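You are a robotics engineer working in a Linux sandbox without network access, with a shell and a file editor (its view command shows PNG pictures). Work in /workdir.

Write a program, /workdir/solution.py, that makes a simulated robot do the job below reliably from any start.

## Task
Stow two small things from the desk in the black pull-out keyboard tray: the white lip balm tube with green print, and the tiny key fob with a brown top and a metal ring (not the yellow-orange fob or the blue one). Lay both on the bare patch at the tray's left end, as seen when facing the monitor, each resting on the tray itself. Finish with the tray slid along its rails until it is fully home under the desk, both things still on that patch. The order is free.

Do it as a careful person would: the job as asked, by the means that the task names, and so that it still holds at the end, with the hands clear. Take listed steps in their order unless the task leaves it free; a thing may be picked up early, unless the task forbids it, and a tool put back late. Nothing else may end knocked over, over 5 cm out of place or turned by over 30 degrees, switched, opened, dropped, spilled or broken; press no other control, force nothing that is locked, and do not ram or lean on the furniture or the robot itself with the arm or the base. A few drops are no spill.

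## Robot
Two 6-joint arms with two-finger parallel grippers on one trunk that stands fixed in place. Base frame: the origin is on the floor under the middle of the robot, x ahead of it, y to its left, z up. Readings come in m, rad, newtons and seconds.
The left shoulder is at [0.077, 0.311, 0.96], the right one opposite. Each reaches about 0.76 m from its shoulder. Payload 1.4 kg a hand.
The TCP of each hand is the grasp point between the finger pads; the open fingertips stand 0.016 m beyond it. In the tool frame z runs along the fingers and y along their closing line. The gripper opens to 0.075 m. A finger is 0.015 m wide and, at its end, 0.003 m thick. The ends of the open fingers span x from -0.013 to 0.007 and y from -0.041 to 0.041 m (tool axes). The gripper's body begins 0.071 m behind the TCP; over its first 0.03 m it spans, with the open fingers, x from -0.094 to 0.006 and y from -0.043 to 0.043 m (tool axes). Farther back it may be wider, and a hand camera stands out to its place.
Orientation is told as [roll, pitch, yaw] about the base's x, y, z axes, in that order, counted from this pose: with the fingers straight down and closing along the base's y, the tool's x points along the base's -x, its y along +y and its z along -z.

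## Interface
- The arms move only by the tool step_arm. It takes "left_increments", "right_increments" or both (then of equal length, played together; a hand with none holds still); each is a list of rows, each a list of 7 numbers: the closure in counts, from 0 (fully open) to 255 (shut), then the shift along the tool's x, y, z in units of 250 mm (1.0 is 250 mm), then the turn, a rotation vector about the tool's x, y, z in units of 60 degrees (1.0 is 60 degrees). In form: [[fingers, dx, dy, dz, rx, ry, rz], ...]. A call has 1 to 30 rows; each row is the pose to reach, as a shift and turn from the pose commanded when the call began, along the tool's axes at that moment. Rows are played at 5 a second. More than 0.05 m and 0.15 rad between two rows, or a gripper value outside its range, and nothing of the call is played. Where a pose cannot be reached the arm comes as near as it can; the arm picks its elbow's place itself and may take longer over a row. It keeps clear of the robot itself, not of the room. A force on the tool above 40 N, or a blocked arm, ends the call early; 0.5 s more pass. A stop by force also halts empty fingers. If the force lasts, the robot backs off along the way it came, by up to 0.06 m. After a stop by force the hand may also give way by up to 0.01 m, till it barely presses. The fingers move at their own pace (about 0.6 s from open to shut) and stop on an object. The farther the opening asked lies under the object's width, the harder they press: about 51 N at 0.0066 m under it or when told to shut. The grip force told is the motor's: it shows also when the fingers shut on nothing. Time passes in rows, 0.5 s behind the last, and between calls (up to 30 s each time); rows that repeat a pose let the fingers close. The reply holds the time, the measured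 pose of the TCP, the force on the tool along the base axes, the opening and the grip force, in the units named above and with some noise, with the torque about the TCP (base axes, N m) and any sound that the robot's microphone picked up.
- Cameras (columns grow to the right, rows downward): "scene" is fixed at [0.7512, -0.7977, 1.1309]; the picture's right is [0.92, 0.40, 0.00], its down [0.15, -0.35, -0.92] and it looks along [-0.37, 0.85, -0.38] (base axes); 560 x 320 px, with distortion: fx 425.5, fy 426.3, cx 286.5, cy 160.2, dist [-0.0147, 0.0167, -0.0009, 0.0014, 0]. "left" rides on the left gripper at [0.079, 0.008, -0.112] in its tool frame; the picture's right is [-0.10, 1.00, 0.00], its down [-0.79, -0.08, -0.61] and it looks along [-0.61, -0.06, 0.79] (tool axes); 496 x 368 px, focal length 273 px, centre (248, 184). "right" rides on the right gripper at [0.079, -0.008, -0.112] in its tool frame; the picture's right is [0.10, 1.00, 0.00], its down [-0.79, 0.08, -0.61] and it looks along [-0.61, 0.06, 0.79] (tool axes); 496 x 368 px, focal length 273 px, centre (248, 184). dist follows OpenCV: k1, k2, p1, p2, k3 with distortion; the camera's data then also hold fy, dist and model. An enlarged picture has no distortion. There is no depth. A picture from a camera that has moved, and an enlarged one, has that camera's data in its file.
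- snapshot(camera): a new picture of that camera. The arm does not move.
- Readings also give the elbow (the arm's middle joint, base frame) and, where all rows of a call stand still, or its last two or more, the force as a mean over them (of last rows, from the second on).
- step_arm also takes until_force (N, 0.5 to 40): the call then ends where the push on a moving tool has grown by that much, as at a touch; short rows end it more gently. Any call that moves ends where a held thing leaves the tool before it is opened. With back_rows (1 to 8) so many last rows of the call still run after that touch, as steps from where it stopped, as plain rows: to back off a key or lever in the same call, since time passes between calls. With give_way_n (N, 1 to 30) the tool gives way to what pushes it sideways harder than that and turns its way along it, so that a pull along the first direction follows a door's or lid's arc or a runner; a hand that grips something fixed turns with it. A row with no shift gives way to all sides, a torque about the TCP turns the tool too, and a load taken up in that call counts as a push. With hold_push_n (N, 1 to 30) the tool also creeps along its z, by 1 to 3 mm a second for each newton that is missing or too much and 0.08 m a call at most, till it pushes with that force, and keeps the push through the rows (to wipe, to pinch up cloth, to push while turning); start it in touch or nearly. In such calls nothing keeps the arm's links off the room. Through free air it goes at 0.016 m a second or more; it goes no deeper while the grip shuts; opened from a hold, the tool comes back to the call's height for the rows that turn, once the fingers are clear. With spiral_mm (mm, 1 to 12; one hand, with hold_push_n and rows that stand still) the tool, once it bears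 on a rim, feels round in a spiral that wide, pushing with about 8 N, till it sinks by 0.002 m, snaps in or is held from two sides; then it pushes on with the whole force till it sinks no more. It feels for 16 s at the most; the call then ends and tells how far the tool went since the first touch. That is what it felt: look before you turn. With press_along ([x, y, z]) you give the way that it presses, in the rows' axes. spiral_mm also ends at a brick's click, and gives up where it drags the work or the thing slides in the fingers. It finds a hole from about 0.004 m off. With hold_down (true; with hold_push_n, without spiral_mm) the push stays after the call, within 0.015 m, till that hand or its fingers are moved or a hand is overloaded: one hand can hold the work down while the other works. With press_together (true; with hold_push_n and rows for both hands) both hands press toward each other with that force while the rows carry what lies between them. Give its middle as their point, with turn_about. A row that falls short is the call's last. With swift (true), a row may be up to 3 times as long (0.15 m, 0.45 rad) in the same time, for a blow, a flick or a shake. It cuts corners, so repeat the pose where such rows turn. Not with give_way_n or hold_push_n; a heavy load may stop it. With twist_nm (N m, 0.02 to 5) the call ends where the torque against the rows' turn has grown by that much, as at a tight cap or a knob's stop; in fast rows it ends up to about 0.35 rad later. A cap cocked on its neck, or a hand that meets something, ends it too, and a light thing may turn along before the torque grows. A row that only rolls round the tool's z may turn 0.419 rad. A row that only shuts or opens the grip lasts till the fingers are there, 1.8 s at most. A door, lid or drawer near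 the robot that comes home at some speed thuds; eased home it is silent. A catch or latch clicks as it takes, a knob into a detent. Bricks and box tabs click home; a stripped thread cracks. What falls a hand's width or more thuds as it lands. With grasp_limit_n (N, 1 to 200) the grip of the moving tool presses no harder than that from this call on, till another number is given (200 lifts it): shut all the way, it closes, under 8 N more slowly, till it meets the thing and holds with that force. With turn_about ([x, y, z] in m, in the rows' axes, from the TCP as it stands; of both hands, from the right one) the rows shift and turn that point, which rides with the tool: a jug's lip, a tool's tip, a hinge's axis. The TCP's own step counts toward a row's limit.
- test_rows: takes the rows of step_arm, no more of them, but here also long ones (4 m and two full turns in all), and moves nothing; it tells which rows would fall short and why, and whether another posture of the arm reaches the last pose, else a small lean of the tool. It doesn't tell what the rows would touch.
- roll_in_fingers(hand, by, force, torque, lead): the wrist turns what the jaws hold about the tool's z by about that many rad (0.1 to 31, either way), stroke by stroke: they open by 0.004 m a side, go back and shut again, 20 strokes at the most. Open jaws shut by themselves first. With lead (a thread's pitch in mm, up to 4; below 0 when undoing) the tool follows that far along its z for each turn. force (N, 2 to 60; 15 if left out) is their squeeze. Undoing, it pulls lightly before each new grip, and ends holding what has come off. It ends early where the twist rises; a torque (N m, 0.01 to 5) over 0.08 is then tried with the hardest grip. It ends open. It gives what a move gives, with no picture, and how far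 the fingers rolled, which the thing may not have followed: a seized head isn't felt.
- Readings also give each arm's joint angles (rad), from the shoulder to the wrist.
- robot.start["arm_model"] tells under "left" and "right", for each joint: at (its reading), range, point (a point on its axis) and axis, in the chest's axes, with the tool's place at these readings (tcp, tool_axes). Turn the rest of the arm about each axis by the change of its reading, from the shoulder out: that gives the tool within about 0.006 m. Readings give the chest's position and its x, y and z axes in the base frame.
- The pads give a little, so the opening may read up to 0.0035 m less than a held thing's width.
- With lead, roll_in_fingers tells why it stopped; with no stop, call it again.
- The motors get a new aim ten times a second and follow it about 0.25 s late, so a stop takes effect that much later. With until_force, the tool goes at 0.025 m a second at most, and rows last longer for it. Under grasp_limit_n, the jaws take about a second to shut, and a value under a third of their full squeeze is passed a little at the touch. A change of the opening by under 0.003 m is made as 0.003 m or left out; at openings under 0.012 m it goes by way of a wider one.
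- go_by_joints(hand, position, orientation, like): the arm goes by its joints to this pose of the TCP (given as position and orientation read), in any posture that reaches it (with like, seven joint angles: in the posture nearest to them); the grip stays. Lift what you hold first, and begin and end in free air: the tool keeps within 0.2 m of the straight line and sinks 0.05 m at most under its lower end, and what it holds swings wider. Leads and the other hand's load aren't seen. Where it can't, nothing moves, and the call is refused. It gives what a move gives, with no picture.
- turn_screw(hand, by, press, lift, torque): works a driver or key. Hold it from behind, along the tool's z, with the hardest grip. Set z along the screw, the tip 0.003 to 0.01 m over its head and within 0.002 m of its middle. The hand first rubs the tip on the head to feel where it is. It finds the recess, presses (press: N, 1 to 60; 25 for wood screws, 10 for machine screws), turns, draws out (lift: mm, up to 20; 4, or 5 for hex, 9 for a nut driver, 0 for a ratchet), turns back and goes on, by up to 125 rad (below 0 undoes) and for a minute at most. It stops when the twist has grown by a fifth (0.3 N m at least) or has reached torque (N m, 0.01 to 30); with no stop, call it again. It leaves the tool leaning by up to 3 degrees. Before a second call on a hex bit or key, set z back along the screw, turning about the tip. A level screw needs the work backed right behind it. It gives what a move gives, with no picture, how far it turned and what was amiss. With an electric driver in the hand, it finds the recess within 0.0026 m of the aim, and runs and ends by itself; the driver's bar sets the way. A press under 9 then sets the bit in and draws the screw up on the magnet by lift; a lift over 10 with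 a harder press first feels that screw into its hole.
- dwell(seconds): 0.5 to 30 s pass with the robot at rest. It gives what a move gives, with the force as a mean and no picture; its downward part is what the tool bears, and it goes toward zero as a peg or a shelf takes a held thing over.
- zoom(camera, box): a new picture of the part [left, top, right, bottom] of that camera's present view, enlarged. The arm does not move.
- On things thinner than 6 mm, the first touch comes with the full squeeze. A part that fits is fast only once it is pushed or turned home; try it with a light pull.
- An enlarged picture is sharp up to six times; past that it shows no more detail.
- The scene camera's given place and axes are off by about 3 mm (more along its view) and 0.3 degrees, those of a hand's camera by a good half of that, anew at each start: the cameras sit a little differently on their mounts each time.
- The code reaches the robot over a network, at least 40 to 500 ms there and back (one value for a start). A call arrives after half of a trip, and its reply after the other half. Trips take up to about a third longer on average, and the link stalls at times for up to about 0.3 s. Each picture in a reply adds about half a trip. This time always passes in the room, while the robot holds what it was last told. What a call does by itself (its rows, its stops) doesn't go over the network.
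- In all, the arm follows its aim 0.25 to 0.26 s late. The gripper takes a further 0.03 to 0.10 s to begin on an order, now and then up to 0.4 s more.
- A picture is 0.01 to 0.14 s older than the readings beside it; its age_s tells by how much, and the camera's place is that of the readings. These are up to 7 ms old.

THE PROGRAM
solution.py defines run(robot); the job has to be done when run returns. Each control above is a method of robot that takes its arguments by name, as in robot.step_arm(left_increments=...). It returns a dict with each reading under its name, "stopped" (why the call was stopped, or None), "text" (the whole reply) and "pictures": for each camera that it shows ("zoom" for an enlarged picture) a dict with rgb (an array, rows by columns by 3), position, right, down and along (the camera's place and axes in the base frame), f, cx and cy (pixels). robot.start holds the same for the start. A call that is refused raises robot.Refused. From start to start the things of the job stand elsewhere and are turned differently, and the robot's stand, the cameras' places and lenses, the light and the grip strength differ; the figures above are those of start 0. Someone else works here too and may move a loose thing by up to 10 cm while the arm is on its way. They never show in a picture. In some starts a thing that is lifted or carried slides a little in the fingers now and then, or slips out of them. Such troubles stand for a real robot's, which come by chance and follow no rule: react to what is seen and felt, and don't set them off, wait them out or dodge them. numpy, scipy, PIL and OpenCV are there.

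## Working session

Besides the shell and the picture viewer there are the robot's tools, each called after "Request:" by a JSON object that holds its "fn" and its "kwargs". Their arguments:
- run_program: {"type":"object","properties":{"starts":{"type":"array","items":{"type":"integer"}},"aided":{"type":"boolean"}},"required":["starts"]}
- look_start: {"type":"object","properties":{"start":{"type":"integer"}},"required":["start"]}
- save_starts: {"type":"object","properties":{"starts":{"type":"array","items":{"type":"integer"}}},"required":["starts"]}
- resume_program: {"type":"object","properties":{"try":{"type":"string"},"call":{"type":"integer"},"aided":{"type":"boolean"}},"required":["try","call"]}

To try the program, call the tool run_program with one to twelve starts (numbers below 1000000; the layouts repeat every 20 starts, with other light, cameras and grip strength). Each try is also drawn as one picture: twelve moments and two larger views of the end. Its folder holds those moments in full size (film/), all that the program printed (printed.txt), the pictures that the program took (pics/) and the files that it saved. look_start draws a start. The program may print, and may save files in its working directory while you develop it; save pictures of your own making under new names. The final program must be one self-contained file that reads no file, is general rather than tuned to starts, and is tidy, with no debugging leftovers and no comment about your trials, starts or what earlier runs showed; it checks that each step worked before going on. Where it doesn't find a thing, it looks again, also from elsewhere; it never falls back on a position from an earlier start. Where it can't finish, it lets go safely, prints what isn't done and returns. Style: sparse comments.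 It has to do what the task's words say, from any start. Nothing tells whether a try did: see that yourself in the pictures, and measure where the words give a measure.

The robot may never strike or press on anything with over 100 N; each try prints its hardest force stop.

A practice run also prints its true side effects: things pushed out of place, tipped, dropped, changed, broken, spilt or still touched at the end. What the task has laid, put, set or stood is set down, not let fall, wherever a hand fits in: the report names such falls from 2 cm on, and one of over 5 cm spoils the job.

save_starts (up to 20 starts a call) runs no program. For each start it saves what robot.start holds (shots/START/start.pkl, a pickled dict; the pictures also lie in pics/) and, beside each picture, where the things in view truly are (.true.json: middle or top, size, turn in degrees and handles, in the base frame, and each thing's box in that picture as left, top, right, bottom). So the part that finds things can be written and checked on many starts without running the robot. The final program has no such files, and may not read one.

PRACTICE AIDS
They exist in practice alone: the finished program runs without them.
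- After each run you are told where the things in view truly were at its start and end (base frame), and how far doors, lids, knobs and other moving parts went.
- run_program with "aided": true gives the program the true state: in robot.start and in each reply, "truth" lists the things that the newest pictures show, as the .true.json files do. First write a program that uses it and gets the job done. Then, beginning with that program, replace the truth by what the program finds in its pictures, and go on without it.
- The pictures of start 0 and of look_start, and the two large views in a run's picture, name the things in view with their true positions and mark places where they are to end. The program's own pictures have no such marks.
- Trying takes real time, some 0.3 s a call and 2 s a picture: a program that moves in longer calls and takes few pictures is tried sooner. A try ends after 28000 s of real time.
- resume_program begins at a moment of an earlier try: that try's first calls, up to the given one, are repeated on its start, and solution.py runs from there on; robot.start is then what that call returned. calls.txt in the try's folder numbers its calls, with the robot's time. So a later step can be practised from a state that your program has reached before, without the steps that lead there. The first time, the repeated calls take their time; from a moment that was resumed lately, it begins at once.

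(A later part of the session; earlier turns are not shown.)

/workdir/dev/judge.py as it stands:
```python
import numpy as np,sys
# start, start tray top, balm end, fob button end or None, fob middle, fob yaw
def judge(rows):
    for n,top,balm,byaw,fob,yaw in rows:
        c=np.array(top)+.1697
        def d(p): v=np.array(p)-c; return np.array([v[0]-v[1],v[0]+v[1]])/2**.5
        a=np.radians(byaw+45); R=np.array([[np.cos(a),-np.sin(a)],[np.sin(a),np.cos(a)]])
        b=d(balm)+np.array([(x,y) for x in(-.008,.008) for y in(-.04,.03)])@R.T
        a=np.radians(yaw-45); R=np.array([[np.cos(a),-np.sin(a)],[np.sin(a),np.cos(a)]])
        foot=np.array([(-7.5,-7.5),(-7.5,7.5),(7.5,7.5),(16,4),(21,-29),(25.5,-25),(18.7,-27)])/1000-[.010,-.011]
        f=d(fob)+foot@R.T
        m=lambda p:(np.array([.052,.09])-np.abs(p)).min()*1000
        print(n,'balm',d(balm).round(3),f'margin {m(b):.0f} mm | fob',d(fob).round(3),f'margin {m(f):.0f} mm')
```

Request:
{"fn": "run_program", "kwargs": {"starts": [5010,5011,5012,5013,5014,5015,5016,5017,5018,5019]}}

```text
start 5010: the program ran to its end; ended at 285 s after 210 calls; force stops 0; side effects: none; picture: runs/047_start5010/film.png
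truly, at the start (base frame, m): lip balm middle [0.396, 0.17, 0.715], turned -45.0 degrees; keyboard tray top [0.416, -0.048, 0.568], turned -45.0 degrees; brown key fob middle [0.436, 0.284, 0.712], turned 82.0 degrees; keyboard tray middle [0.643, -0.213, 0.558], slid to 0.24 (shut 0.0, open 0.24); lip balm cap middle [0.378, 0.15, 0.715], turned -45.0 degrees; brown key fob's button middle [0.428, 0.297, 0.72], slid to -0.0 (shut 0.0, open 0.004); microphone boom swivel middle [0.443, 0.512, 0.977], turned to -0.0 degrees (shut 0.0, open 60.0); left clamp knob middle [0.442, 0.091, 0.637], turned to 0.0 degrees (shut 0.0, open 90.0); microphone boom middle [0.471, 0.528, 1.003], turned to -0.0 degrees (shut 0.0, open 35.0); left ctrl key middle [0.426, -0.146, 0.593], slid to -0.0 (shut 0.0, open 0.004); left shift key middle [0.446, -0.14, 0.594], slid to -0.0 (shut 0.0, open 0.004); caps lock key middle [0.457, -0.123, 0.595], slid to -0.0 (shut 0.0, open 0.004); white remote control middle [0.588, 0.232, 0.715], turned 72.0 degrees; Tab key middle [0.468, -0.108, 0.597], slid to -0.0 (shut 0.0, open 0.004); system key middle [0.443, -0.163, 0.593], slid to -0.0 (shut 0.0, open 0.004); tick key middle [0.479, -0.091, 0.598], slid to -0.0 (shut 0.0, open 0.004)
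truly, at the end (base frame, m): lip balm middle [0.551, 0.128, 0.576], turned -44.0 degrees; keyboard tray top [0.586, 0.122, 0.568], turned -45.0 degrees; brown key fob middle [0.632, 0.129, 0.573], turned 61.0 degrees; keyboard tray middle [0.813, -0.043, 0.558], slid to 0.0 (shut 0.0, open 0.24); space key middle [0.679, -0.061, 0.593], slid to -0.0 (shut 0.0, open 0.004); left Alt key middle [0.629, -0.01, 0.593], slid to -0.0 (shut 0.0, open 0.004); system key middle [0.612, 0.006, 0.593], slid to -0.0 (shut 0.0, open 0.004); right Alt key middle [0.729, -0.112, 0.593], slid to -0.0 (shut 0.0, open 0.004); left ctrl key middle [0.596, 0.023, 0.593], slid to -0.0 (shut 0.0, open 0.004); V key middle [0.678, -0.032, 0.594], slid to -0.0 (shut 0.0, open 0.004); B key middle [0.691, -0.046, 0.594], slid to -0.0 (shut 0.0, open 0.004); C key middle [0.664, -0.019, 0.594], slid to -0.0 (shut 0.0, open 0.004); N key middle [0.704, -0.059, 0.594], slid to -0.0 (shut 0.0, open 0.004); X key middle [0.651, -0.005, 0.594], slid to -0.0 (shut 0.0, open 0.004); M key middle [0.718, -0.073, 0.594], slid to -0.0 (shut 0.0, open 0.004); Z key middle [0.638, 0.008, 0.594], slid to -0.0 (shut 0.0, open 0.004)
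truly, parts that move: keyboard tray slides from 0 (shut) to 240 (open) mm: 240 at the start, -0 to 240 on the way, 0 at the end; brown key fob's button slides from 0 (shut) to 4 (open) mm: -0 at the start, -0 to -0 on the way, -0 at the end; microphone boom swivel turns from 0 (shut) to 60 (open) degrees: -0 at the start, -0 to -0 on the way, -0 at the end; left clamp knob turns from 0 (shut) to 90 (open) degrees: 0 at the start, 0 to 0 on the way, 0 at the end; microphone boom turns from 0 (shut) to 35 (open) degrees: -0 at the start, -0 to -0 on the way, -0 at the end; left ctrl key slides from 0 (shut) to 4 (open) mm: -0 at the start, -0 to -0 on the way, -0 at the end; left shift key slides from 0 (shut) to 4 (open) mm: -0 at the start, -0 to -0 on the way, -0 at the end; caps lock key slides from 0 (shut) to 4 (open) mm: -0 at the start, -0 to -0 on the way, -0 at the end
Done: the key fob and the lip balm lie on the patch, and the tray is home.

start 5011: the program ran to its end; ended at 11 s after 5 calls; force stops 0; side effects: none; picture: runs/047_start5011/film.png
truly, at the start (base frame, m): lip balm middle [0.432, 0.205, 0.715], turned -45.0 degrees; keyboard tray top [0.451, -0.013, 0.568], turned -45.0 degrees; brown key fob middle [0.414, 0.402, 0.712], turned -111.0 degrees; keyboard tray middle [0.678, -0.178, 0.558], slid to 0.24 (shut 0.0, open 0.24); lip balm cap middle [0.413, 0.186, 0.715], turned -45.0 degrees; brown key fob's button middle [0.419, 0.387, 0.72], slid to -0.0 (shut 0.0, open 0.004); white remote's on button middle [0.573, 0.283, 0.723], slid to -0.0 (shut 0.0, open 0.001); left ctrl key middle [0.461, -0.111, 0.593], slid to -0.0 (shut 0.0, open 0.004); left shift key middle [0.482, -0.104, 0.594], slid to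 -0.0 (shut 0.0, open 0.004); microphone boom swivel middle [0.479, 0.547, 0.977], turned to -0.0 degrees (shut 0.0, open 60.0); system key middle [0.478, -0.128, 0.593], slid to -0.0 (shut 0.0, open 0.004); white remote's cooler button middle [0.588, 0.269, 0.723], slid to -0.0 (shut 0.0, open 0.001); caps lock key middle [0.492, -0.088, 0.595], slid to -0.0 (shut 0.0, open 0.004); Tab key middle [0.504, -0.073, 0.597], slid to -0.0 (shut 0.0, open 0.004); white remote's warmer button middle [0.593, 0.286, 0.723], slid to -0.0 (shut 0.0, open 0.001); tick key middle [0.514, -0.056, 0.598], slid to -0.0 (shut 0.0, open 0.004)
truly, at the end (base frame, m): lip balm middle [0.432, 0.205, 0.715], turned -45.0 degrees; keyboard tray top [0.451, -0.013, 0.568], turned -45.0 degrees; brown key fob middle [0.414, 0.402, 0.712], turned -111.0 degrees; keyboard tray middle [0.678, -0.178, 0.558], slid to 0.24 (shut 0.0, open 0.24); lip balm cap middle [0.413, 0.186, 0.715], turned -45.0 degrees; brown key fob's button middle [0.419, 0.387, 0.72], slid to -0.0 (shut 0.0, open 0.004); microphone boom swivel middle [0.479, 0.547, 0.977], turned to -0.0 degrees (shut 0.0, open 60.0); microphone boom wing knob middle [0.459, 0.568, 0.979], turned to 0.0 degrees (shut 0.0, open 90.0); microphone boom middle [0.506, 0.563, 1.003], turned to -0.0 degrees (shut 0.0, open 35.0); left clamp knob middle [0.477, 0.127, 0.637], turned to 0.0 degrees (shut 0.0, open 90.0); white remote control middle [0.624, 0.267, 0.715], turned 72.0 degrees; microphone stand middle [0.501, 0.562, 0.834], turned -45.0 degrees; left speaker grille middle [0.697, 0.429, 0.849], turned -44.0 degrees
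truly, parts that move: keyboard tray slides from 0 (shut) to 240 (open) mm: 240 at the start, 240 to 240 on the way, 240 at the end; brown key fob's button slides from 0 (shut) to 4 (open) mm: -0 at the start, -0 to -0 on the way, -0 at the end; white remote's on button slides from 0 (shut) to 1 (open) mm: -0 at the start, -0 to -0 on the way, -0 at the end; left ctrl key slides from 0 (shut) to 4 (open) mm: -0 at the start, -0 to -0 on the way, -0 at the end; left shift key slides from 0 (shut) to 4 (open) mm: -0 at the start, -0 to -0 on the way, -0 at the end; microphone boom swivel turns from 0 (shut) to 60 (open) degrees: -0 at the start, -0 to -0 on the way, -0 at the end; system key slides from 0 (shut) to 4 (open) mm: -0 at the start, -0 to -0 on the way, -0 at the end; white remote's cooler button slides from 0 (shut) to 1 (open) mm: -0 at the start, -0 to -0 on the way, -0 at the end
Not done (the tray wasn't found): the lip balm isn't stowed, the key fob isn't stowed, the tray isn't home.

start 5012: the program ran to its end; ended at 289 s after 157 calls; force stops 0; side effects: none; picture: runs/047_start5012/film.png
truly, at the start (base frame, m): lip balm middle [0.361, 0.134, 0.715], turned -45.0 degrees; keyboard tray top [0.381, -0.083, 0.568], turned -45.0 degrees; brown key fob middle [0.367, 0.346, 0.712], turned -133.0 degrees; keyboard tray middle [0.608, -0.249, 0.558], slid to 0.24 (shut 0.0, open 0.24); lip balm cap middle [0.342, 0.115, 0.715], turned -45.0 degrees; brown key fob's button middle [0.367, 0.33, 0.72], slid to -0.0 (shut 0.0, open 0.004); microphone boom swivel middle [0.408, 0.477, 0.977], turned to -0.0 degrees (shut 0.0, open 60.0); white remote's on button middle [0.503, 0.213, 0.723], slid to -0.0 (shut 0.0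, open 0.001); white remote's cooler button middle [0.517, 0.199, 0.723], slid to -0.0 (shut 0.0, open 0.001); microphone boom wing knob middle [0.388, 0.497, 0.979], turned to 0.0 degrees (shut 0.0, open 90.0); white remote's warmer button middle [0.523, 0.215, 0.723], slid to -0.0 (shut 0.0, open 0.001); left ctrl key middle [0.391, -0.182, 0.593], slid to -0.0 (shut 0.0, open 0.004); microphone boom middle [0.436, 0.492, 1.003], turned to -0.0 degrees (shut 0.0, open 35.0); caps lock key middle [0.421, -0.158, 0.595], slid to -0.0 (shut 0.0, open 0.004); left shift key middle [0.411, -0.175, 0.594], slid to -0.0 (shut 0.0, open 0.004); Tab key middle [0.433, -0.143, 0.597], slid to -0.0 (shut 0.0, open 0.004)
truly, at the end (base frame, m): lip balm middle [0.511, 0.08, 0.576], turned -46.0 degrees; keyboard tray top [0.55, 0.086, 0.568], turned -45.0 degrees; brown key fob middle [0.542, 0.058, 0.573], turned -162.0 degrees; keyboard tray middle [0.777, -0.079, 0.558], slid to -0.0 (shut 0.0, open 0.24); space key middle [0.644, -0.097, 0.593], slid to -0.0 (shut 0.0, open 0.004); right Alt key middle [0.694, -0.147, 0.593], slid to -0.0 (shut 0.0, open 0.004); left Alt key middle [0.594, -0.046, 0.593], slid to -0.0 (shut 0.0, open 0.004); Fn key middle [0.711, -0.164, 0.593], slid to -0.0 (shut 0.0, open 0.004); system key middle [0.577, -0.029, 0.593], slid to -0.0 (shut 0.0, open 0.004); menu key middle [0.727, -0.181, 0.593], slid to -0.0 (shut 0.0, open 0.004); full stop key middle [0.709, -0.136, 0.594], slid to -0.0 (shut 0.0, open 0.004); left ctrl key middle [0.56, -0.012, 0.593], slid to -0.0 (shut 0.0, open 0.004); Z key middle [0.602, -0.028, 0.594], slid to -0.0 (shut 0.0, open 0.004); slash key middle [0.723, -0.149, 0.594], slid to -0.0 (shut 0.0,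 open 0.004); right ctrl key middle [0.744, -0.198, 0.593], slid to -0.0 (shut 0.0, open 0.004); left shift key middle [0.581, -0.006, 0.594], slid to -0.0 (shut 0.0, open 0.004)
truly, parts that move: keyboard tray slides from 0 (shut) to 240 (open) mm: 240 at the start, -0 to 240 on the way, -0 at the end; brown key fob's button slides from 0 (shut) to 4 (open) mm: -0 at the start, -0 to -0 on the way, -0 at the end; microphone boom swivel turns from 0 (shut) to 60 (open) degrees: -0 at the start, -0 to -0 on the way, -0 at the end; white remote's on button slides from 0 (shut) to 1 (open) mm: -0 at the start, -0 to -0 on the way, -0 at the end; white remote's cooler button slides from 0 (shut) to 1 (open) mm: -0 at the start, -0 to -0 on the way, -0 at the end; microphone boom wing knob turns from 0 (shut) to 90 (open) degrees: 0 at the start, 0 to 0 on the way, 0 at the end; white remote's warmer button slides from 0 (shut) to 1 (open) mm: -0 at the start, -0 to -0 on the way, -0 at the end; left ctrl key slides from 0 (shut) to 4 (open) mm: -0 at the start, -0 to -0 on the way, -0 at the end
Done: the key fob and the lip balm lie on the patch, and the tray is home.

start 5013: the program ran to its end; ended at 297 s after 166 calls; force stops 0; side effects: none; picture: runs/047_start5013/film.png
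truly, at the start (base frame, m): lip balm middle [0.432, 0.134, 0.715], turned -45.0 degrees; keyboard tray top [0.451, -0.083, 0.568], turned -45.0 degrees; brown key fob middle [0.513, 0.258, 0.712], turned -134.0 degrees; keyboard tray middle [0.678, -0.249, 0.558], slid to 0.24 (shut 0.0, open 0.24); lip balm cap middle [0.413, 0.115, 0.715], turned -45.0 degrees; white remote's on button middle [0.573, 0.213, 0.723], slid to -0.0 (shut 0.0, open 0.001); white remote's cooler button middle [0.588, 0.199, 0.723], slid to -0.0 (shut 0.0, open 0.001); white remote's warmer button middle [0.593, 0.215, 0.723], slid to -0.0 (shut 0.0, open 0.001); white remote's mode button middle [0.608, 0.202, 0.723], slid to -0.0 (shut 0.0, open 0.001); left clamp knob middle [0.477, 0.056, 0.637], turned to 0.0 degrees (shut 0.0, open 90.0); white remote control middle [0.624, 0.196, 0.715], turned 72.0 degrees; microphone boom swivel middle [0.479, 0.477, 0.977], turned to -0.0 degrees (shut 0.0, open 60.0); microphone boom wing knob middle [0.459, 0.497, 0.979], turned to 0.0 degrees (shut 0.0, open 90.0); left ctrl key middle [0.461, -0.182, 0.593], slid to -0.0 (shut 0.0, open 0.004); left shift key middle [0.482, -0.175, 0.594], slid to -0.0 (shut 0.0, open 0.004); system key middle [0.478, -0.199, 0.593], slid to -0.0 (shut 0.0, open 0.004)
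truly, at the end (base frame, m): lip balm middle [0.578, 0.1, 0.576], turned -44.0 degrees; keyboard tray top [0.621, 0.086, 0.568], turned -45.0 degrees; brown key fob middle [0.604, 0.069, 0.573], turned -134.0 degrees; keyboard tray middle [0.848, -0.079, 0.558], slid to -0.0 (shut 0.0, open 0.24); left ctrl key middle [0.631, -0.012, 0.593], slid to -0.0 (shut 0.0, open 0.004); system key middle [0.648, -0.029, 0.593], slid to -0.0 (shut 0.0, open 0.004); left Alt key middle [0.664, -0.046, 0.593], slid to -0.0 (shut 0.0, open 0.004); left clamp knob middle [0.477, 0.056, 0.637], turned to 0.0 degrees (shut 0.0, open 90.0); left shift key middle [0.651, -0.006, 0.594], slid to -0.0 (shut 0.0, open 0.004); Z key middle [0.673, -0.028, 0.594], slid to -0.0 (shut 0.0, open 0.004); X key middle [0.686, -0.041, 0.594], slid to -0.0 (shut 0.0, open 0.004); space key middle [0.715, -0.097, 0.593], slid to -0.0 (shut 0.0, open 0.004); C key middle [0.7, -0.055, 0.594], slid to -0.0 (shut 0.0, open 0.004); brown key fob's button middle [0.603, 0.053, 0.581], slid to -0.0 (shut 0.0, open 0.004); V key middle [0.713, -0.068, 0.594], slid to -0.0 (shut 0.0, open 0.004); caps lock key middle [0.661, 0.011, 0.595], slid to -0.0 (shut 0.0, open 0.004)
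truly, parts that move: keyboard tray slides from 0 (shut) to 240 (open) mm: 240 at the start, 0 to 240 on the way, -0 at the end; white remote's on button slides from 0 (shut) to 1 (open) mm: -0 at the start, -0 to -0 on the way, -0 at the end; white remote's cooler button slides from 0 (shut) to 1 (open) mm: -0 at the start, -0 to -0 on the way, -0 at the end; white remote's warmer button slides from 0 (shut) to 1 (open) mm: -0 at the start, -0 to -0 on the way, -0 at the end; white remote's mode button slides from 0 (shut) to 1 (open) mm: -0 at the start, -0 to -0 on the way, -0 at the end; left clamp knob turns from 0 (shut) to 90 (open) degrees: 0 at the start, 0 to 0 on the way, 0 at the end; microphone boom swivel turns from 0 (shut) to 60 (open) degrees: -0 at the start, -0 to -0 on the way, -0 at the end; microphone boom wing knob turns from 0 (shut) to 90 (open) degrees: 0 at the start, 0 to 0 on the way, 0 at the end
Done: the key fob and the lip balm lie on the patch, and the tray is home.

start 5014: the program ran to its end; ended at 252 s after 158 calls; force stops 0; side effects: none; picture: runs/047_start5014/film.png
truly, at the start (base frame, m): lip balm middle [0.467, 0.099, 0.715], turned -45.0 degrees; keyboard tray top [0.487, -0.119, 0.568], turned -45.0 degrees; brown key fob middle [0.416, 0.157, 0.712], turned -26.0 degrees; keyboard tray middle [0.714, -0.284, 0.558], slid to 0.24 (shut 0.0, open 0.24); brown key fob's button middle [0.431, 0.161, 0.72], slid to -0.0 (shut 0.0, open 0.004); lip balm cap middle [0.448, 0.079, 0.715], turned -45.0 degrees; white remote's on button middle [0.609, 0.177, 0.723], slid to -0.0 (shut 0.0, open 0.001); microphone boom middle [0.542, 0.457, 1.003], turned to -0.0 degrees (shut 0.0, open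 35.0); left clamp knob middle [0.513, 0.021, 0.637], turned to 0.0 degrees (shut 0.0, open 90.0); white remote control middle [0.659, 0.161, 0.715], turned 72.0 degrees; microphone stand middle [0.536, 0.456, 0.834], turned -45.0 degrees; left speaker grille middle [0.733, 0.323, 0.849], turned -44.0 degrees
truly, at the end (base frame, m): lip balm middle [0.617, 0.052, 0.576], turned -56.0 degrees; brown key fob middle [0.637, 0.017, 0.573], turned -156.0 degrees; keyboard tray middle [0.883, -0.114, 0.558], slid to 0.0 (shut 0.0, open 0.24); left clamp knob middle [0.513, 0.021, 0.637], turned to 0.0 degrees (shut 0.0, open 90.0); left ctrl key middle [0.666, -0.048, 0.593], slid to -0.0 (shut 0.0, open 0.004); system key middle [0.683, -0.064, 0.593], slid to -0.0 (shut 0.0, open 0.004); left Alt key middle [0.7, -0.081, 0.593], slid to -0.0 (shut 0.0, open 0.004); brown key fob's button middle [0.63, 0.003, 0.581], slid to -0.0 (shut 0.0, open 0.004); lip balm cap middle [0.594, 0.037, 0.576], turned -56.0 degrees; left shift key middle [0.687, -0.041, 0.594], slid to -0.0 (shut 0.0, open 0.004); Z key middle [0.708, -0.063, 0.594], slid to -0.0 (shut 0.0, open 0.004); X key middle [0.722, -0.076, 0.594], slid to -0.0 (shut 0.0, open 0.004); C key middle [0.735, -0.09, 0.594], slid to -0.0 (shut 0.0, open 0.004); space key middle [0.75, -0.132, 0.593], slid to -0.0 (shut 0.0, open 0.004); caps lock key middle [0.697, -0.024, 0.595], slid to -0.0 (shut 0.0, open 0.004); A key middle [0.715, -0.043, 0.595], slid to -0.0 (shut 0.0, open 0.004)
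truly, parts that move: keyboard tray slides from 0 (shut) to 240 (open) mm: 240 at the start, -0 to 240 on the way, 0 at the end; brown key fob's button slides from 0 (shut) to 4 (open) mm: -0 at the start, -0 to -0 on the way, -0 at the end; white remote's on button slides from 0 (shut) to 1 (open) mm: -0 at the start, -0 to -0 on the way, -0 at the end; microphone boom turns from 0 (shut) to 35 (open) degrees: -0 at the start, -0 to -0 on the way, -0 at the end; left clamp knob turns from 0 (shut) to 90 (open) degrees: 0 at the start, 0 to 0 on the way, 0 at the end; left ctrl key slides from 0 (shut) to 4 (open) mm: -0 at the start, -0 to -0 on the way, -0 at the end; left shift key slides from 0 (shut) to 4 (open) mm: -0 at the start, -0 to -0 on the way, -0 at the end; system key slides from 0 (shut) to 4 (open) mm: -0 at the start, -0 to -0 on the way, -0 at the end
Done: the key fob and the lip balm lie on the patch, and the tray is home.

start 5015: the program ran to its end; ended at 243 s after 166 calls; force stops 0; side effects: none; picture: runs/047_start5015/film.png
truly, at the start (base frame, m): lip balm middle [0.432, 0.134, 0.715], turned -45.0 degrees; keyboard tray top [0.451, -0.083, 0.568], turned -45.0 degrees; brown key fob middle [0.462, 0.284, 0.712], turned -168.0 degrees; keyboard tray middle [0.678, -0.249, 0.558], slid to 0.24 (shut 0.0, open 0.24); lip balm cap middle [0.413, 0.115, 0.715], turned -45.0 degrees; brown key fob's button middle [0.453, 0.271, 0.72], slid to -0.0 (shut 0.0, open 0.004); white remote's on button middle [0.573, 0.213, 0.723], slid to -0.0 (shut 0.0, open 0.001); white remote's cooler button middle [0.588, 0.199, 0.723], slid to -0.0 (shut 0.0, open 0.001); white remote's warmer button middle [0.593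, 0.216, 0.723], slid to -0.0 (shut 0.0, open 0.001); white remote's mode button middle [0.608, 0.202, 0.723], slid to -0.0 (shut 0.0, open 0.001); microphone boom swivel middle [0.479, 0.477, 0.977], turned to -0.0 degrees (shut 0.0, open 60.0); left clamp knob middle [0.477, 0.056, 0.637], turned to 0.0 degrees (shut 0.0, open 90.0); white remote control middle [0.624, 0.197, 0.715], turned 72.0 degrees; microphone boom middle [0.506, 0.492, 1.003], turned to -0.0 degrees (shut 0.0, open 35.0); microphone stand middle [0.501, 0.492, 0.834], turned -45.0 degrees; left speaker grille middle [0.697, 0.359, 0.849], turned -44.0 degrees
truly, at the end (base frame, m): lip balm middle [0.579, 0.082, 0.576], turned -52.0 degrees; brown key fob middle [0.606, 0.033, 0.573], turned 31.0 degrees; keyboard tray middle [0.848, -0.079, 0.558], slid to 0.0 (shut 0.0, open 0.24); system key middle [0.648, -0.029, 0.593], slid to -0.0 (shut 0.0, open 0.004); left Alt key middle [0.665, -0.046, 0.593], slid to -0.0 (shut 0.0, open 0.004); left ctrl key middle [0.631, -0.012, 0.593], slid to -0.0 (shut 0.0, open 0.004); space key middle [0.715, -0.096, 0.593], slid to -0.0 (shut 0.0, open 0.004); Z key middle [0.673, -0.027, 0.594], slid to -0.0 (shut 0.0, open 0.004); left shift key middle [0.651, -0.005, 0.594], slid to -0.0 (shut 0.0, open 0.004); X key middle [0.686, -0.041, 0.594], slid to -0.0 (shut 0.0, open 0.004); left clamp knob middle [0.477, 0.056, 0.637], turned to 0.0 degrees (shut 0.0, open 90.0); lip balm cap middle [0.558, 0.065, 0.576], turned -52.0 degrees; A key middle [0.68, -0.007, 0.595], slid to -0.0 (shut 0.0, open 0.004); S key middle [0.693, -0.021, 0.595], slid to -0.0 (shut 0.0, open 0.004); caps lock key middle [0.661, 0.011, 0.595], slid to -0.0 (shut 0.0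, open 0.004); D key middle [0.707, -0.034, 0.595], slid to -0.0 (shut 0.0, open 0.004)
truly, parts that move: keyboard tray slides from 0 (shut) to 240 (open) mm: 240 at the start, -0 to 240 on the way, 0 at the end; brown key fob's button slides from 0 (shut) to 4 (open) mm: -0 at the start, -0 to -0 on the way, -0 at the end; white remote's on button slides from 0 (shut) to 1 (open) mm: -0 at the start, -0 to -0 on the way, -0 at the end; white remote's cooler button slides from 0 (shut) to 1 (open) mm: -0 at the start, -0 to -0 on the way, -0 at the end; white remote's warmer button slides from 0 (shut) to 1 (open) mm: -0 at the start, -0 to -0 on the way, -0 at the end; white remote's mode button slides from 0 (shut) to 1 (open) mm: -0 at the start, -0 to -0 on the way, -0 at the end; microphone boom swivel turns from 0 (shut) to 60 (open) degrees: -0 at the start, -0 to -0 on the way, -0 at the end; left clamp knob turns from 0 (shut) to 90 (open) degrees: 0 at the start, 0 to 0 on the way, 0 at the end
Done: the key fob and the lip balm lie on the patch, and the tray is home.

start 5016: the program ran to its end; ended at 267 s after 182 calls; force stops 0; side effects: none; picture: runs/047_start5016/film.png
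truly, at the start (base frame, m): lip balm middle [0.467, 0.169, 0.715], turned -45.0 degrees; keyboard tray top [0.487, -0.048, 0.568], turned -45.0 degrees; brown key fob middle [0.411, 0.405, 0.712], turned -153.0 degrees; keyboard tray middle [0.714, -0.213, 0.558], slid to 0.24 (shut 0.0, open 0.24); brown key fob's button middle [0.405, 0.39, 0.72], slid to -0.0 (shut 0.0, open 0.004); lip balm cap middle [0.448, 0.15, 0.715], turned -45.0 degrees; white remote's on button middle [0.609, 0.248, 0.723], slid to -0.0 (shut 0.0, open 0.001); microphone boom swivel middle [0.514, 0.512, 0.977], turned to -0.0 degrees (shut 0.0, open 60.0); white remote's cooler button middle [0.623, 0.234, 0.723], slid to -0.0 (shut 0.0, open 0.001); white remote's warmer button middle [0.629, 0.251, 0.723], slid to -0.0 (shut 0.0, open 0.001); white remote's mode button middle [0.643, 0.237, 0.723], slid to -0.0 (shut 0.0, open 0.001); microphone boom middle [0.542, 0.527, 1.003], turned to -0.0 degrees (shut 0.0, open 35.0); microphone stand middle [0.536, 0.527, 0.834], turned -45.0 degrees; white remote control middle [0.659, 0.232, 0.715], turned 72.0 degrees; left clamp knob middle [0.513, 0.091, 0.637], turned to 0.0 degrees (shut 0.0, open 90.0); left speaker grille middle [0.733, 0.394, 0.849], turned -44.0 degrees
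truly, at the end (base frame, m): lip balm middle [0.621, 0.102, 0.576], turned -51.0 degrees; keyboard tray top [0.656, 0.122, 0.568], turned -45.0 degrees; brown key fob middle [0.637, 0.057, 0.573], turned 21.0 degrees; keyboard tray middle [0.883, -0.044, 0.558], slid to 0.0 (shut 0.0, open 0.24); left clamp knob middle [0.513, 0.091, 0.637], turned to 0.0 degrees (shut 0.0, open 90.0); lip balm cap middle [0.6, 0.086, 0.576], turned -51.0 degrees; left ctrl key middle [0.666, 0.023, 0.593], slid to -0.0 (shut 0.0, open 0.004); brown key fob's button middle [0.644, 0.071, 0.581], slid to -0.0 (shut 0.0, open 0.004); system key middle [0.683, 0.006, 0.593], slid to -0.0 (shut 0.0, open 0.004); left Alt key middle [0.7, -0.011, 0.593], slid to -0.0 (shut 0.0, open 0.004); left shift key middle [0.687, 0.03, 0.594], slid to -0.0 (shut 0.0, open 0.004); Z key middle [0.708, 0.008, 0.594], slid to -0.0 (shut 0.0, open 0.004); caps lock key middle [0.697, 0.046, 0.595], slid to -0.0 (shut 0.0, open 0.004); X key middle [0.722, -0.006, 0.594], slid to -0.0 (shut 0.0, open 0.004); A key middle [0.715, 0.028, 0.595], slid to -0.0 (shut 0.0, open 0.004); C key middle [0.735, -0.019, 0.594], slid to -0.0 (shut 0.0, open 0.004)
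truly, parts that move: keyboard tray slides from 0 (shut) to 240 (open) mm: 240 at the start, -0 to 240 on the way, 0 at the end; brown key fob's button slides from 0 (shut) to 4 (open) mm: -0 at the start, -0 to -0 on the way, -0 at the end; white remote's on button slides from 0 (shut) to 1 (open) mm: -0 at the start, -0 to -0 on the way, -0 at the end; microphone boom swivel turns from 0 (shut) to 60 (open) degrees: -0 at the start, -0 to -0 on the way, -0 at the end; white remote's cooler button slides from 0 (shut) to 1 (open) mm: -0 at the start, -0 to -0 on the way, -0 at the end; white remote's warmer button slides from 0 (shut) to 1 (open) mm: -0 at the start, -0 to -0 on the way, -0 at the end; white remote's mode button slides from 0 (shut) to 1 (open) mm: -0 at the start, -0 to -0 on the way, -0 at the end; microphone boom turns from 0 (shut) to 35 (open) degrees: -0 at the start, -0 to -0 on the way, -0 at the end
Done: the key fob and the lip balm lie on the patch, and the tray is home.

start 5017: the program ran to its end; ended at 249 s after 186 calls; force stops 0; side effects: none; picture: runs/047_start5017/film.png
truly, at the start (base frame, m): lip balm middle [0.467, 0.099, 0.715], turned -45.0 degrees; keyboard tray top [0.487, -0.119, 0.568], turned -45.0 degrees; brown key fob middle [0.465, 0.256, 0.712], turned 95.0 degrees; keyboard tray middle [0.714, -0.284, 0.558], slid to 0.24 (shut 0.0, open 0.24); lip balm cap middle [0.448, 0.079, 0.715], turned -45.0 degrees; brown key fob's button middle [0.453, 0.267, 0.72], slid to -0.0 (shut 0.0, open 0.004); microphone boom swivel middle [0.514, 0.441, 0.977], turned to -0.0 degrees (shut 0.0, open 60.0); white remote's on button middle [0.609, 0.177, 0.723], slid to -0.0 (shut 0.0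, open 0.001); microphone boom middle [0.542, 0.457, 1.003], turned to -0.0 degrees (shut 0.0, open 35.0); left clamp knob middle [0.513, 0.021, 0.637], turned to 0.0 degrees (shut 0.0, open 90.0); white remote control middle [0.659, 0.161, 0.715], turned 72.0 degrees; microphone stand middle [0.536, 0.456, 0.834], turned -45.0 degrees; left ctrl key middle [0.497, -0.217, 0.593], slid to -0.0 (shut 0.0, open 0.004); left shift key middle [0.517, -0.211, 0.594], slid to -0.0 (shut 0.0, open 0.004); system key middle [0.514, -0.234, 0.593], slid to -0.0 (shut 0.0, open 0.004); caps lock key middle [0.527, -0.194, 0.595], slid to -0.0 (shut 0.0, open 0.004)
truly, at the end (base frame, m): lip balm middle [0.614, 0.055, 0.576], turned -49.0 degrees; keyboard tray top [0.656, 0.051, 0.568], turned -45.0 degrees; brown key fob middle [0.627, 0.015, 0.573], turned 47.0 degrees; keyboard tray middle [0.883, -0.114, 0.558], slid to 0.0 (shut 0.0, open 0.24); left clamp knob middle [0.513, 0.021, 0.637], turned to 0.0 degrees (shut 0.0, open 90.0); left ctrl key middle [0.666, -0.048, 0.593], slid to -0.0 (shut 0.0, open 0.004); system key middle [0.683, -0.064, 0.593], slid to -0.0 (shut 0.0, open 0.004); left Alt key middle [0.7, -0.081, 0.593], slid to -0.0 (shut 0.0, open 0.004); lip balm cap middle [0.594, 0.037, 0.576], turned -49.0 degrees; left shift key middle [0.687, -0.041, 0.594], slid to -0.0 (shut 0.0, open 0.004); Z key middle [0.708, -0.063, 0.594], slid to -0.0 (shut 0.0, open 0.004); brown key fob's button middle [0.627, 0.03, 0.581], slid to -0.0 (shut 0.0, open 0.004); X key middle [0.722, -0.076, 0.594], slid to -0.0 (shut 0.0, open 0.004); C key middle [0.735, -0.09, 0.594], slid to -0.0 (shut 0.0, open 0.004); caps lock key middle [0.697, -0.024, 0.595],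 slid to -0.0 (shut 0.0, open 0.004); space key middle [0.75, -0.132, 0.593], slid to -0.0 (shut 0.0, open 0.004)
truly, parts that move: keyboard tray slides from 0 (shut) to 240 (open) mm: 240 at the start, -0 to 240 on the way, 0 at the end; brown key fob's button slides from 0 (shut) to 4 (open) mm: -0 at the start, -0 to -0 on the way, -0 at the end; microphone boom swivel turns from 0 (shut) to 60 (open) degrees: -0 at the start, -0 to -0 on the way, -0 at the end; white remote's on button slides from 0 (shut) to 1 (open) mm: -0 at the start, -0 to -0 on the way, -0 at the end; microphone boom turns from 0 (shut) to 35 (open) degrees: -0 at the start, -0 to -0 on the way, -0 at the end; left clamp knob turns from 0 (shut) to 90 (open) degrees: 0 at the start, 0 to 0 on the way, 0 at the end; left ctrl key slides from 0 (shut) to 4 (open) mm: -0 at the start, -0 to -0 on the way, -0 at the end; left shift key slides from 0 (shut) to 4 (open) mm: -0 at the start, -0 to -0 on the way, -0 at the end
Done: the key fob and the lip balm lie on the patch, and the tray is home.

start 5018: the program ran to its end; ended at 235 s after 156 calls; force stops 1, the hardest at 40 N; side effects: none; picture: runs/047_start5018/film.png
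truly, at the start (base frame, m): lip balm middle [0.432, 0.134, 0.715], turned -45.0 degrees; keyboard tray top [0.451, -0.083, 0.568], turned -45.0 degrees; brown key fob middle [0.339, 0.251, 0.712], turned 44.0 degrees; keyboard tray middle [0.678, -0.249, 0.558], slid to 0.24 (shut 0.0, open 0.24); lip balm cap middle [0.413, 0.115, 0.715], turned -45.0 degrees; brown key fob's button middle [0.34, 0.266, 0.72], slid to -0.0 (shut 0.0, open 0.004); white remote's on button middle [0.573, 0.213, 0.723], slid to -0.0 (shut 0.0, open 0.001); white remote's cooler button middle [0.588, 0.199, 0.723], slid to -0.0 (shut 0.0, open 0.001); white remote's warmer button middle [0.593, 0.215, 0.723], slid to -0.0 (shut 0.0, open 0.001); white remote's mode button middle [0.608, 0.202, 0.723], slid to -0.0 (shut 0.0, open 0.001); left clamp knob middle [0.477, 0.056, 0.637], turned to 0.0 degrees (shut 0.0, open 90.0); white remote control middle [0.624, 0.196, 0.715], turned 72.0 degrees; microphone boom swivel middle [0.479, 0.477, 0.977], turned to -0.0 degrees (shut 0.0, open 60.0); left ctrl key middle [0.461, -0.182, 0.593], slid to -0.0 (shut 0.0, open 0.004); microphone boom wing knob middle [0.459, 0.497, 0.979], turned to 0.0 degrees (shut 0.0, open 90.0); left shift key middle [0.482, -0.175, 0.594], slid to -0.0 (shut 0.0, open 0.004)
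truly, at the end (base frame, m): lip balm middle [0.579, 0.084, 0.576], turned -46.0 degrees; brown key fob middle [0.599, 0.036, 0.573], turned 36.0 degrees; keyboard tray middle [0.848, -0.079, 0.558], slid to -0.0 (shut 0.0, open 0.24); left Alt key middle [0.664, -0.046, 0.593], slid to -0.0 (shut 0.0, open 0.004); system key middle [0.648, -0.029, 0.593], slid to -0.0 (shut 0.0, open 0.004); left ctrl key middle [0.631, -0.012, 0.593], slid to -0.0 (shut 0.0, open 0.004); space key middle [0.715, -0.097, 0.593], slid to -0.0 (shut 0.0, open 0.004); Z key middle [0.673, -0.028, 0.594], slid to -0.0 (shut 0.0, open 0.004); left shift key middle [0.651, -0.006, 0.594], slid to -0.0 (shut 0.0, open 0.004); left clamp knob middle [0.477, 0.056, 0.637], turned to 0.0 degrees (shut 0.0, open 90.0); S key middle [0.693, -0.021, 0.595], slid to -0.0 (shut 0.0, open 0.004); A key middle [0.68, -0.007, 0.595], slid to -0.0 (shut 0.0, open 0.004); caps lock key middle [0.661, 0.011, 0.595], slid to -0.0 (shut 0.0, open 0.004); lip balm cap middle [0.56, 0.065, 0.576], turned -46.0 degrees; right Alt key middle [0.765, -0.147, 0.593], slid to -0.0 (shut 0.0, open 0.004); brown key fob's button middle [0.603, 0.051, 0.581], slid to -0.0 (shut 0.0, open 0.004)
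truly, parts that move: keyboard tray slides from 0 (shut) to 240 (open) mm: 240 at the start, -0 to 240 on the way, -0 at the end; brown key fob's button slides from 0 (shut) to 4 (open) mm: -0 at the start, -0 to -0 on the way, -0 at the end; white remote's on button slides from 0 (shut) to 1 (open) mm: -0 at the start, -0 to -0 on the way, -0 at the end; white remote's cooler button slides from 0 (shut) to 1 (open) mm: -0 at the start, -0 to -0 on the way, -0 at the end; white remote's warmer button slides from 0 (shut) to 1 (open) mm: -0 at the start, -0 to -0 on the way, -0 at the end; white remote's mode button slides from 0 (shut) to 1 (open) mm: -0 at the start, -0 to -0 on the way, -0 at the end; left clamp knob turns from 0 (shut) to 90 (open) degrees: 0 at the start, 0 to 0 on the way, 0 at the end; microphone boom swivel turns from 0 (shut) to 60 (open) degrees: -0 at the start, -0 to -0 on the way, -0 at the end
Done: the key fob and the lip balm lie on the patch, and the tray is home.

start 5019: the program ran to its end; ended at 218 s after 144 calls; force stops 0; side effects: none; picture: runs/047_start5019/film.png
truly, at the start (base frame, m): lip balm middle [0.396, 0.099, 0.715], turned -45.0 degrees; keyboard tray top [0.416, -0.119, 0.568], turned -45.0 degrees; brown key fob middle [0.277, 0.255, 0.712], turned -51.0 degrees; keyboard tray middle [0.643, -0.284, 0.558], slid to 0.24 (shut 0.0, open 0.24); brown key fob's button middle [0.293, 0.253, 0.72], slid to -0.0 (shut 0.0, open 0.004); lip balm cap middle [0.378, 0.079, 0.715], turned -45.0 degrees; microphone boom swivel middle [0.444, 0.441, 0.977], turned to -0.0 degrees (shut 0.0, open 60.0); microphone boom wing knob middle [0.423, 0.462, 0.979], turned to 0.0 degrees (shut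 0.0, open 90.0); white remote's on button middle [0.538, 0.177, 0.723], slid to -0.0 (shut 0.0, open 0.001); microphone boom middle [0.471, 0.457, 1.003], turned to -0.0 degrees (shut 0.0, open 35.0); white remote control middle [0.588, 0.161, 0.715], turned 72.0 degrees; left clamp knob middle [0.442, 0.021, 0.637], turned to 0.0 degrees (shut 0.0, open 90.0); microphone stand middle [0.465, 0.456, 0.834], turned -45.0 degrees; left speaker grille middle [0.662, 0.323, 0.849], turned -44.0 degrees; left ctrl key middle [0.426, -0.217, 0.593], slid to -0.0 (shut 0.0, open 0.004); left shift key middle [0.446, -0.211, 0.594], slid to -0.0 (shut 0.0, open 0.004)
truly, at the end (base frame, m): lip balm middle [0.542, 0.05, 0.576], turned -49.0 degrees; keyboard tray top [0.586, 0.051, 0.568], turned -45.0 degrees; brown key fob middle [0.577, 0.029, 0.573], turned -158.0 degrees; keyboard tray middle [0.813, -0.114, 0.558], slid to -0.0 (shut 0.0, open 0.24); space key middle [0.679, -0.132, 0.593], slid to -0.0 (shut 0.0, open 0.004); left Alt key middle [0.629, -0.081, 0.593], slid to -0.0 (shut 0.0, open 0.004); system key middle [0.612, -0.064, 0.593], slid to -0.0 (shut 0.0, open 0.004); right Alt key middle [0.729, -0.183, 0.593], slid to -0.0 (shut 0.0, open 0.004); V key middle [0.678, -0.103, 0.594], slid to -0.0 (shut 0.0, open 0.004); B key middle [0.691, -0.117, 0.594], slid to -0.0 (shut 0.0, open 0.004); C key middle [0.664, -0.09, 0.594], slid to -0.0 (shut 0.0, open 0.004); N key middle [0.704, -0.13, 0.594], slid to -0.0 (shut 0.0, open 0.004); left ctrl key middle [0.596, -0.048, 0.593], slid to -0.0 (shut 0.0, open 0.004); X key middle [0.651, -0.076, 0.594], slid to -0.0 (shut 0.0, open 0.004); M key middle [0.718, -0.144, 0.594], slid to -0.0 (shut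 0.0, open 0.004); Fn key middle [0.746, -0.2, 0.593], slid to -0.0 (shut 0.0, open 0.004)
truly, parts that move: keyboard tray slides from 0 (shut) to 240 (open) mm: 240 at the start, -0 to 240 on the way, -0 at the end; brown key fob's button slides from 0 (shut) to 4 (open) mm: -0 at the start, -0 to -0 on the way, -0 at the end; microphone boom swivel turns from 0 (shut) to 60 (open) degrees: -0 at the start, -0 to -0 on the way, -0 at the end; microphone boom wing knob turns from 0 (shut) to 90 (open) degrees: 0 at the start, 0 to 0 on the way, 0 at the end; white remote's on button slides from 0 (shut) to 1 (open) mm: -0 at the start, -0 to -0 on the way, -0 at the end; microphone boom turns from 0 (shut) to 35 (open) degrees: -0 at the start, -0 to -0 on the way, -0 at the end; left clamp knob turns from 0 (shut) to 90 (open) degrees: 0 at the start, 0 to 0 on the way, 0 at the end; left ctrl key slides from 0 (shut) to 4 (open) mm: -0 at the start, -0 to -0 on the way, -0 at the end
Done: the key fob and the lip balm lie on the patch, and the tray is home.
```

```bash
cd /workdir/dev; PYTHONPATH=.:.. python3 -c "
from judge import judge
judge([
(5010,(0.416,-0.048),(0.551,0.128),-44,(0.632,0.129),61),
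(5012,(0.381,-0.083),(0.511,0.08),-46,(0.542,0.058),-162),
(5013,(0.451,-0.083),(0.578,0.1),-44,(0.604,0.069),-134),
(5014,(0.487,-0.119),(0.617,0.052),-56,(0.637,0.017),-156),
(5015,(0.451,-0.083),(0.579,0.082),-52,(0.606,0.033),31),
(5016,(0.487,-0.048),(0.621,0.102),-51,(0.637,0.057),21),
(5017,(0.487,-0.119),(0.614,0.055),-49,(0.627,0.015),47),
(5018,(0.451,-0.083),(0.579,0.084),-46,(0.599,0.036),36),
(5019,(0.416,-0.119),(0.542,0.05),-49,(0.577,0.029),-158),
])"; cd ..; cat runs/047_start5011/calls.txt; ls runs/047_start5011/pics; grep -n "wasn't found" solution.py; sed -n 760,900p solution.py
```

```text
5010 balm [-0.029 -0.02 ] margin 14 mm | fob [0.028 0.038] margin 6 mm
5012 balm [-0.023 -0.033] margin 17 mm | fob [ 0.014 -0.026] margin 24 mm
5013 balm [-0.04  -0.021] margin 4 mm | fob [ 0.001 -0.024] margin 33 mm
5014 balm [-0.029 -0.027] margin 8 mm | fob [ 0.01  -0.038] margin 27 mm
5015 balm [-0.026 -0.033] margin 13 mm | fob [ 0.028 -0.048] margin 13 mm
5016 balm [-0.011 -0.039] margin 10 mm | fob [ 0.032 -0.06 ] margin 9 mm
5017 balm [-0.033 -0.027] margin 8 mm | fob [ 0.004 -0.046] margin 26 mm
5018 balm [-0.028 -0.031] margin 16 mm | fob [ 0.021 -0.051] margin 18 mm
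5019 balm [-0.03  -0.031] margin 11 mm | fob [ 0.009 -0.021] margin 28 mm
1 2.7 s step_arm
2 2.9 s snapshot
3 5.4 s step_arm
4 5.6 s snapshot
5 10.5 s step_arm
000_left.json
000_left.png
000_right.json
000_right.png
000_scene.json
000_scene.png
002_scene.json
002_scene.png
004_left.json
004_left.png
846:        raise Trouble("the desk wasn't found")
875:        raise Trouble("the tray wasn't found")
901:                raise Trouble(f"the {thing.name} wasn't found")


def finger_marks(positions, rotations, opening):
    tips = np.array([(x, side * (opening / 2 + 0.004), 0.0) for x in (-0.008, 0.006) for side in (-1, 1)])
    return positions[..., None, :] + tips @ rotations.transpose(0, 2, 1)


def patch_margin(points):
    return (PATCH - np.abs(points[..., :2])).min((-1, -2))


def bearing(axes):
    return np.arctan2(axes[..., 1, 0], axes[..., 0, 0])


class Job:
    def __init__(self, robot):
        self.robot = robot
        self.left, self.right = Arm(robot, "left"), Arm(robot, "right")
        self.things = [Balm(), Fob()]
        self.seen = {}
        self.lost = {}  # where a thing was last known to be
        self.laid = []  # the things that were set down in the tray, in order
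        self.failures = {thing: 0 for thing in self.things}
        self.tray_level = TRAY_TOP + 0.005
        self.holding = False
        self.home, self.doubt = TRAY_FRONT + TRAY_TRAVEL - 0.005, 0.035  # where the pushing fingers should end
        self.drags = [0.0]  # the forces at which the tray has slid
        self.tray_follows = False

    def do(self):
        camera = self.locate_desk()
        self.locate_tray()
        if camera != "scene":  # a hand's camera is too far off to place the tray from afar
            self.right.frame = self.left.frame
        for chances_left in (2, 1, 0):
            while self.unstowed():
                self.stow(min(self.unstowed(), key=self.failures.get))
            self.withdraw_left(WATCH, tool(0, 24))
            pose, height = self.approach_tray()
            if self.undisturbed() or not chances_left:
                self.withdraw_left(REST, tool(20, 15))
                return self.close_tray(pose, height)
            self.withdraw_right()
            for thing in self.things:
                self.forget(thing)
            for thing in self.things:
                self.search(thing)

    def unstowed(self):
        def stowed(thing):
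            seen = self.seen.get(thing)
            if not (seen and seen.in_tray):
                return False
            foot = seen.place(thing.FOOT)
            if self.failures[thing] >= 3:
                return patch_margin(foot.mean(0, keepdims=True)) > 0
            if thing not in self.laid:
                return False
            crowded = thing is self.laid[-1] and gaps(foot, self.neighbour(thing, True)) < 0.003
            return patch_margin(foot) > -0.006 and not crowded  # about what a sighting may be off by

        return [thing for thing in self.things if not stowed(thing)]

    def neighbour(self, thing, in_tray):
        """The other thing's footprint, if it lies on this surface."""
        other = next(t for t in self.things if t is not thing)
        seen = self.seen.get(other)
        return seen.place(other.FOOT) if seen and seen.in_tray == in_tray else np.full((1, 3), 9.0)

    # ------------------------------------------------------------ looking

    def locate_desk(self):
        """Returns the camera that found it."""
        def pictures():
            yield "scene", self.robot.start["pictures"]["scene"]
            for name, arm in (("scene", self.right), ("left", self.left), ("right", self.right)):
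                arm.shift(0.04 * UP)
                yield name, self.robot.snapshot(camera=name)["pictures"][name]

        for camera, picture in pictures():
            frame = find_desk(picture)
            if frame:
                self.left.frame = self.right.frame = frame
                self.withdraw_right()
                return camera
        raise Trouble("the desk wasn't found")

    def withdraw_left(self, place, rot):
        pose = self.left.near(place, rot)
        if not (pose and self.left.travel(pose)):
            raise Trouble("the left hand couldn't make room")

    def withdraw_right(self):
        arm = self.right
        if arm.pose[0][2] < DESK_TOP:
            arm.shift(0.08 * UP - 0.02 * AHEAD)
        if not arm.travel(arm.from_base(np.array([0.25, -0.4, 0.98]), FINGERS_DOWN)):
            raise Trouble("the right hand couldn't make room")

    def reach_lookout(self, place, heading, pitch):
        pose = self.left.near(place, tool(heading, pitch))
        return pose and self.left.travel(pose)

    def locate_tray(self):
        """Tie the left arm's frame to the tray as its own camera sees it."""
        arm, total = self.left, np.zeros(2)
        for place in [TRAY_LOOKOUTS[i] for i in (0, 0, 1, 0, 1)]:
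            shift = find_tray(arm.look()) if self.reach_lookout(place, 90, 5) else None
            if shift is not None:
                total += shift
                arm.frame = arm.frame.shifted(*shift)
                arm.room = np.vstack([DESK, TRAY, CLUTTER - np.repeat([*total, 0.0], 2)])
                if np.linalg.norm(shift) < 0.02:
                    return
        raise Trouble("the tray wasn't found")

    def spot(self, thing, view):
        surfaces = [(DESK_TOP, DESK_AREA), (self.tray_level, TRAY_AREA)]
        found = [thing.find(view, *surface, self.seen.get(thing)) for surface in surfaces]
        seen = max(filter(None, found), key=lambda seen: seen.score, default=None)
        if seen:
            self.seen[thing] = seen
        return seen

    def forget(self, thing):
        if thing in self.seen:
            self.lost[thing] = self.seen.pop(thing).middle

    def glance(self, thing):
        return self.spot(thing, self.left.look(self.seen[thing].middle)) or self.spot(thing, self.left.look())

    def search(self, thing):
        lookouts = [(place, 70, 15) for place in DESK_LOOKOUTS] + [(place, 90, 5) for place in TRAY_LOOKOUTS]
        if thing in self.lost:
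            lookouts.sort(key=lambda lookout: np.linalg.norm(lookout[0] - self.lost[thing] - [-0.02, -0.08, 0.12]))
        lookouts += [(place, heading - 50, pitch) for place, heading, pitch in lookouts]
        views = (view for lookout in lookouts if self.reach_lookout(*lookout) for view in self.left.survey())
        while thing not in self.seen:
            view = next(views, None)
            if view is None:
```

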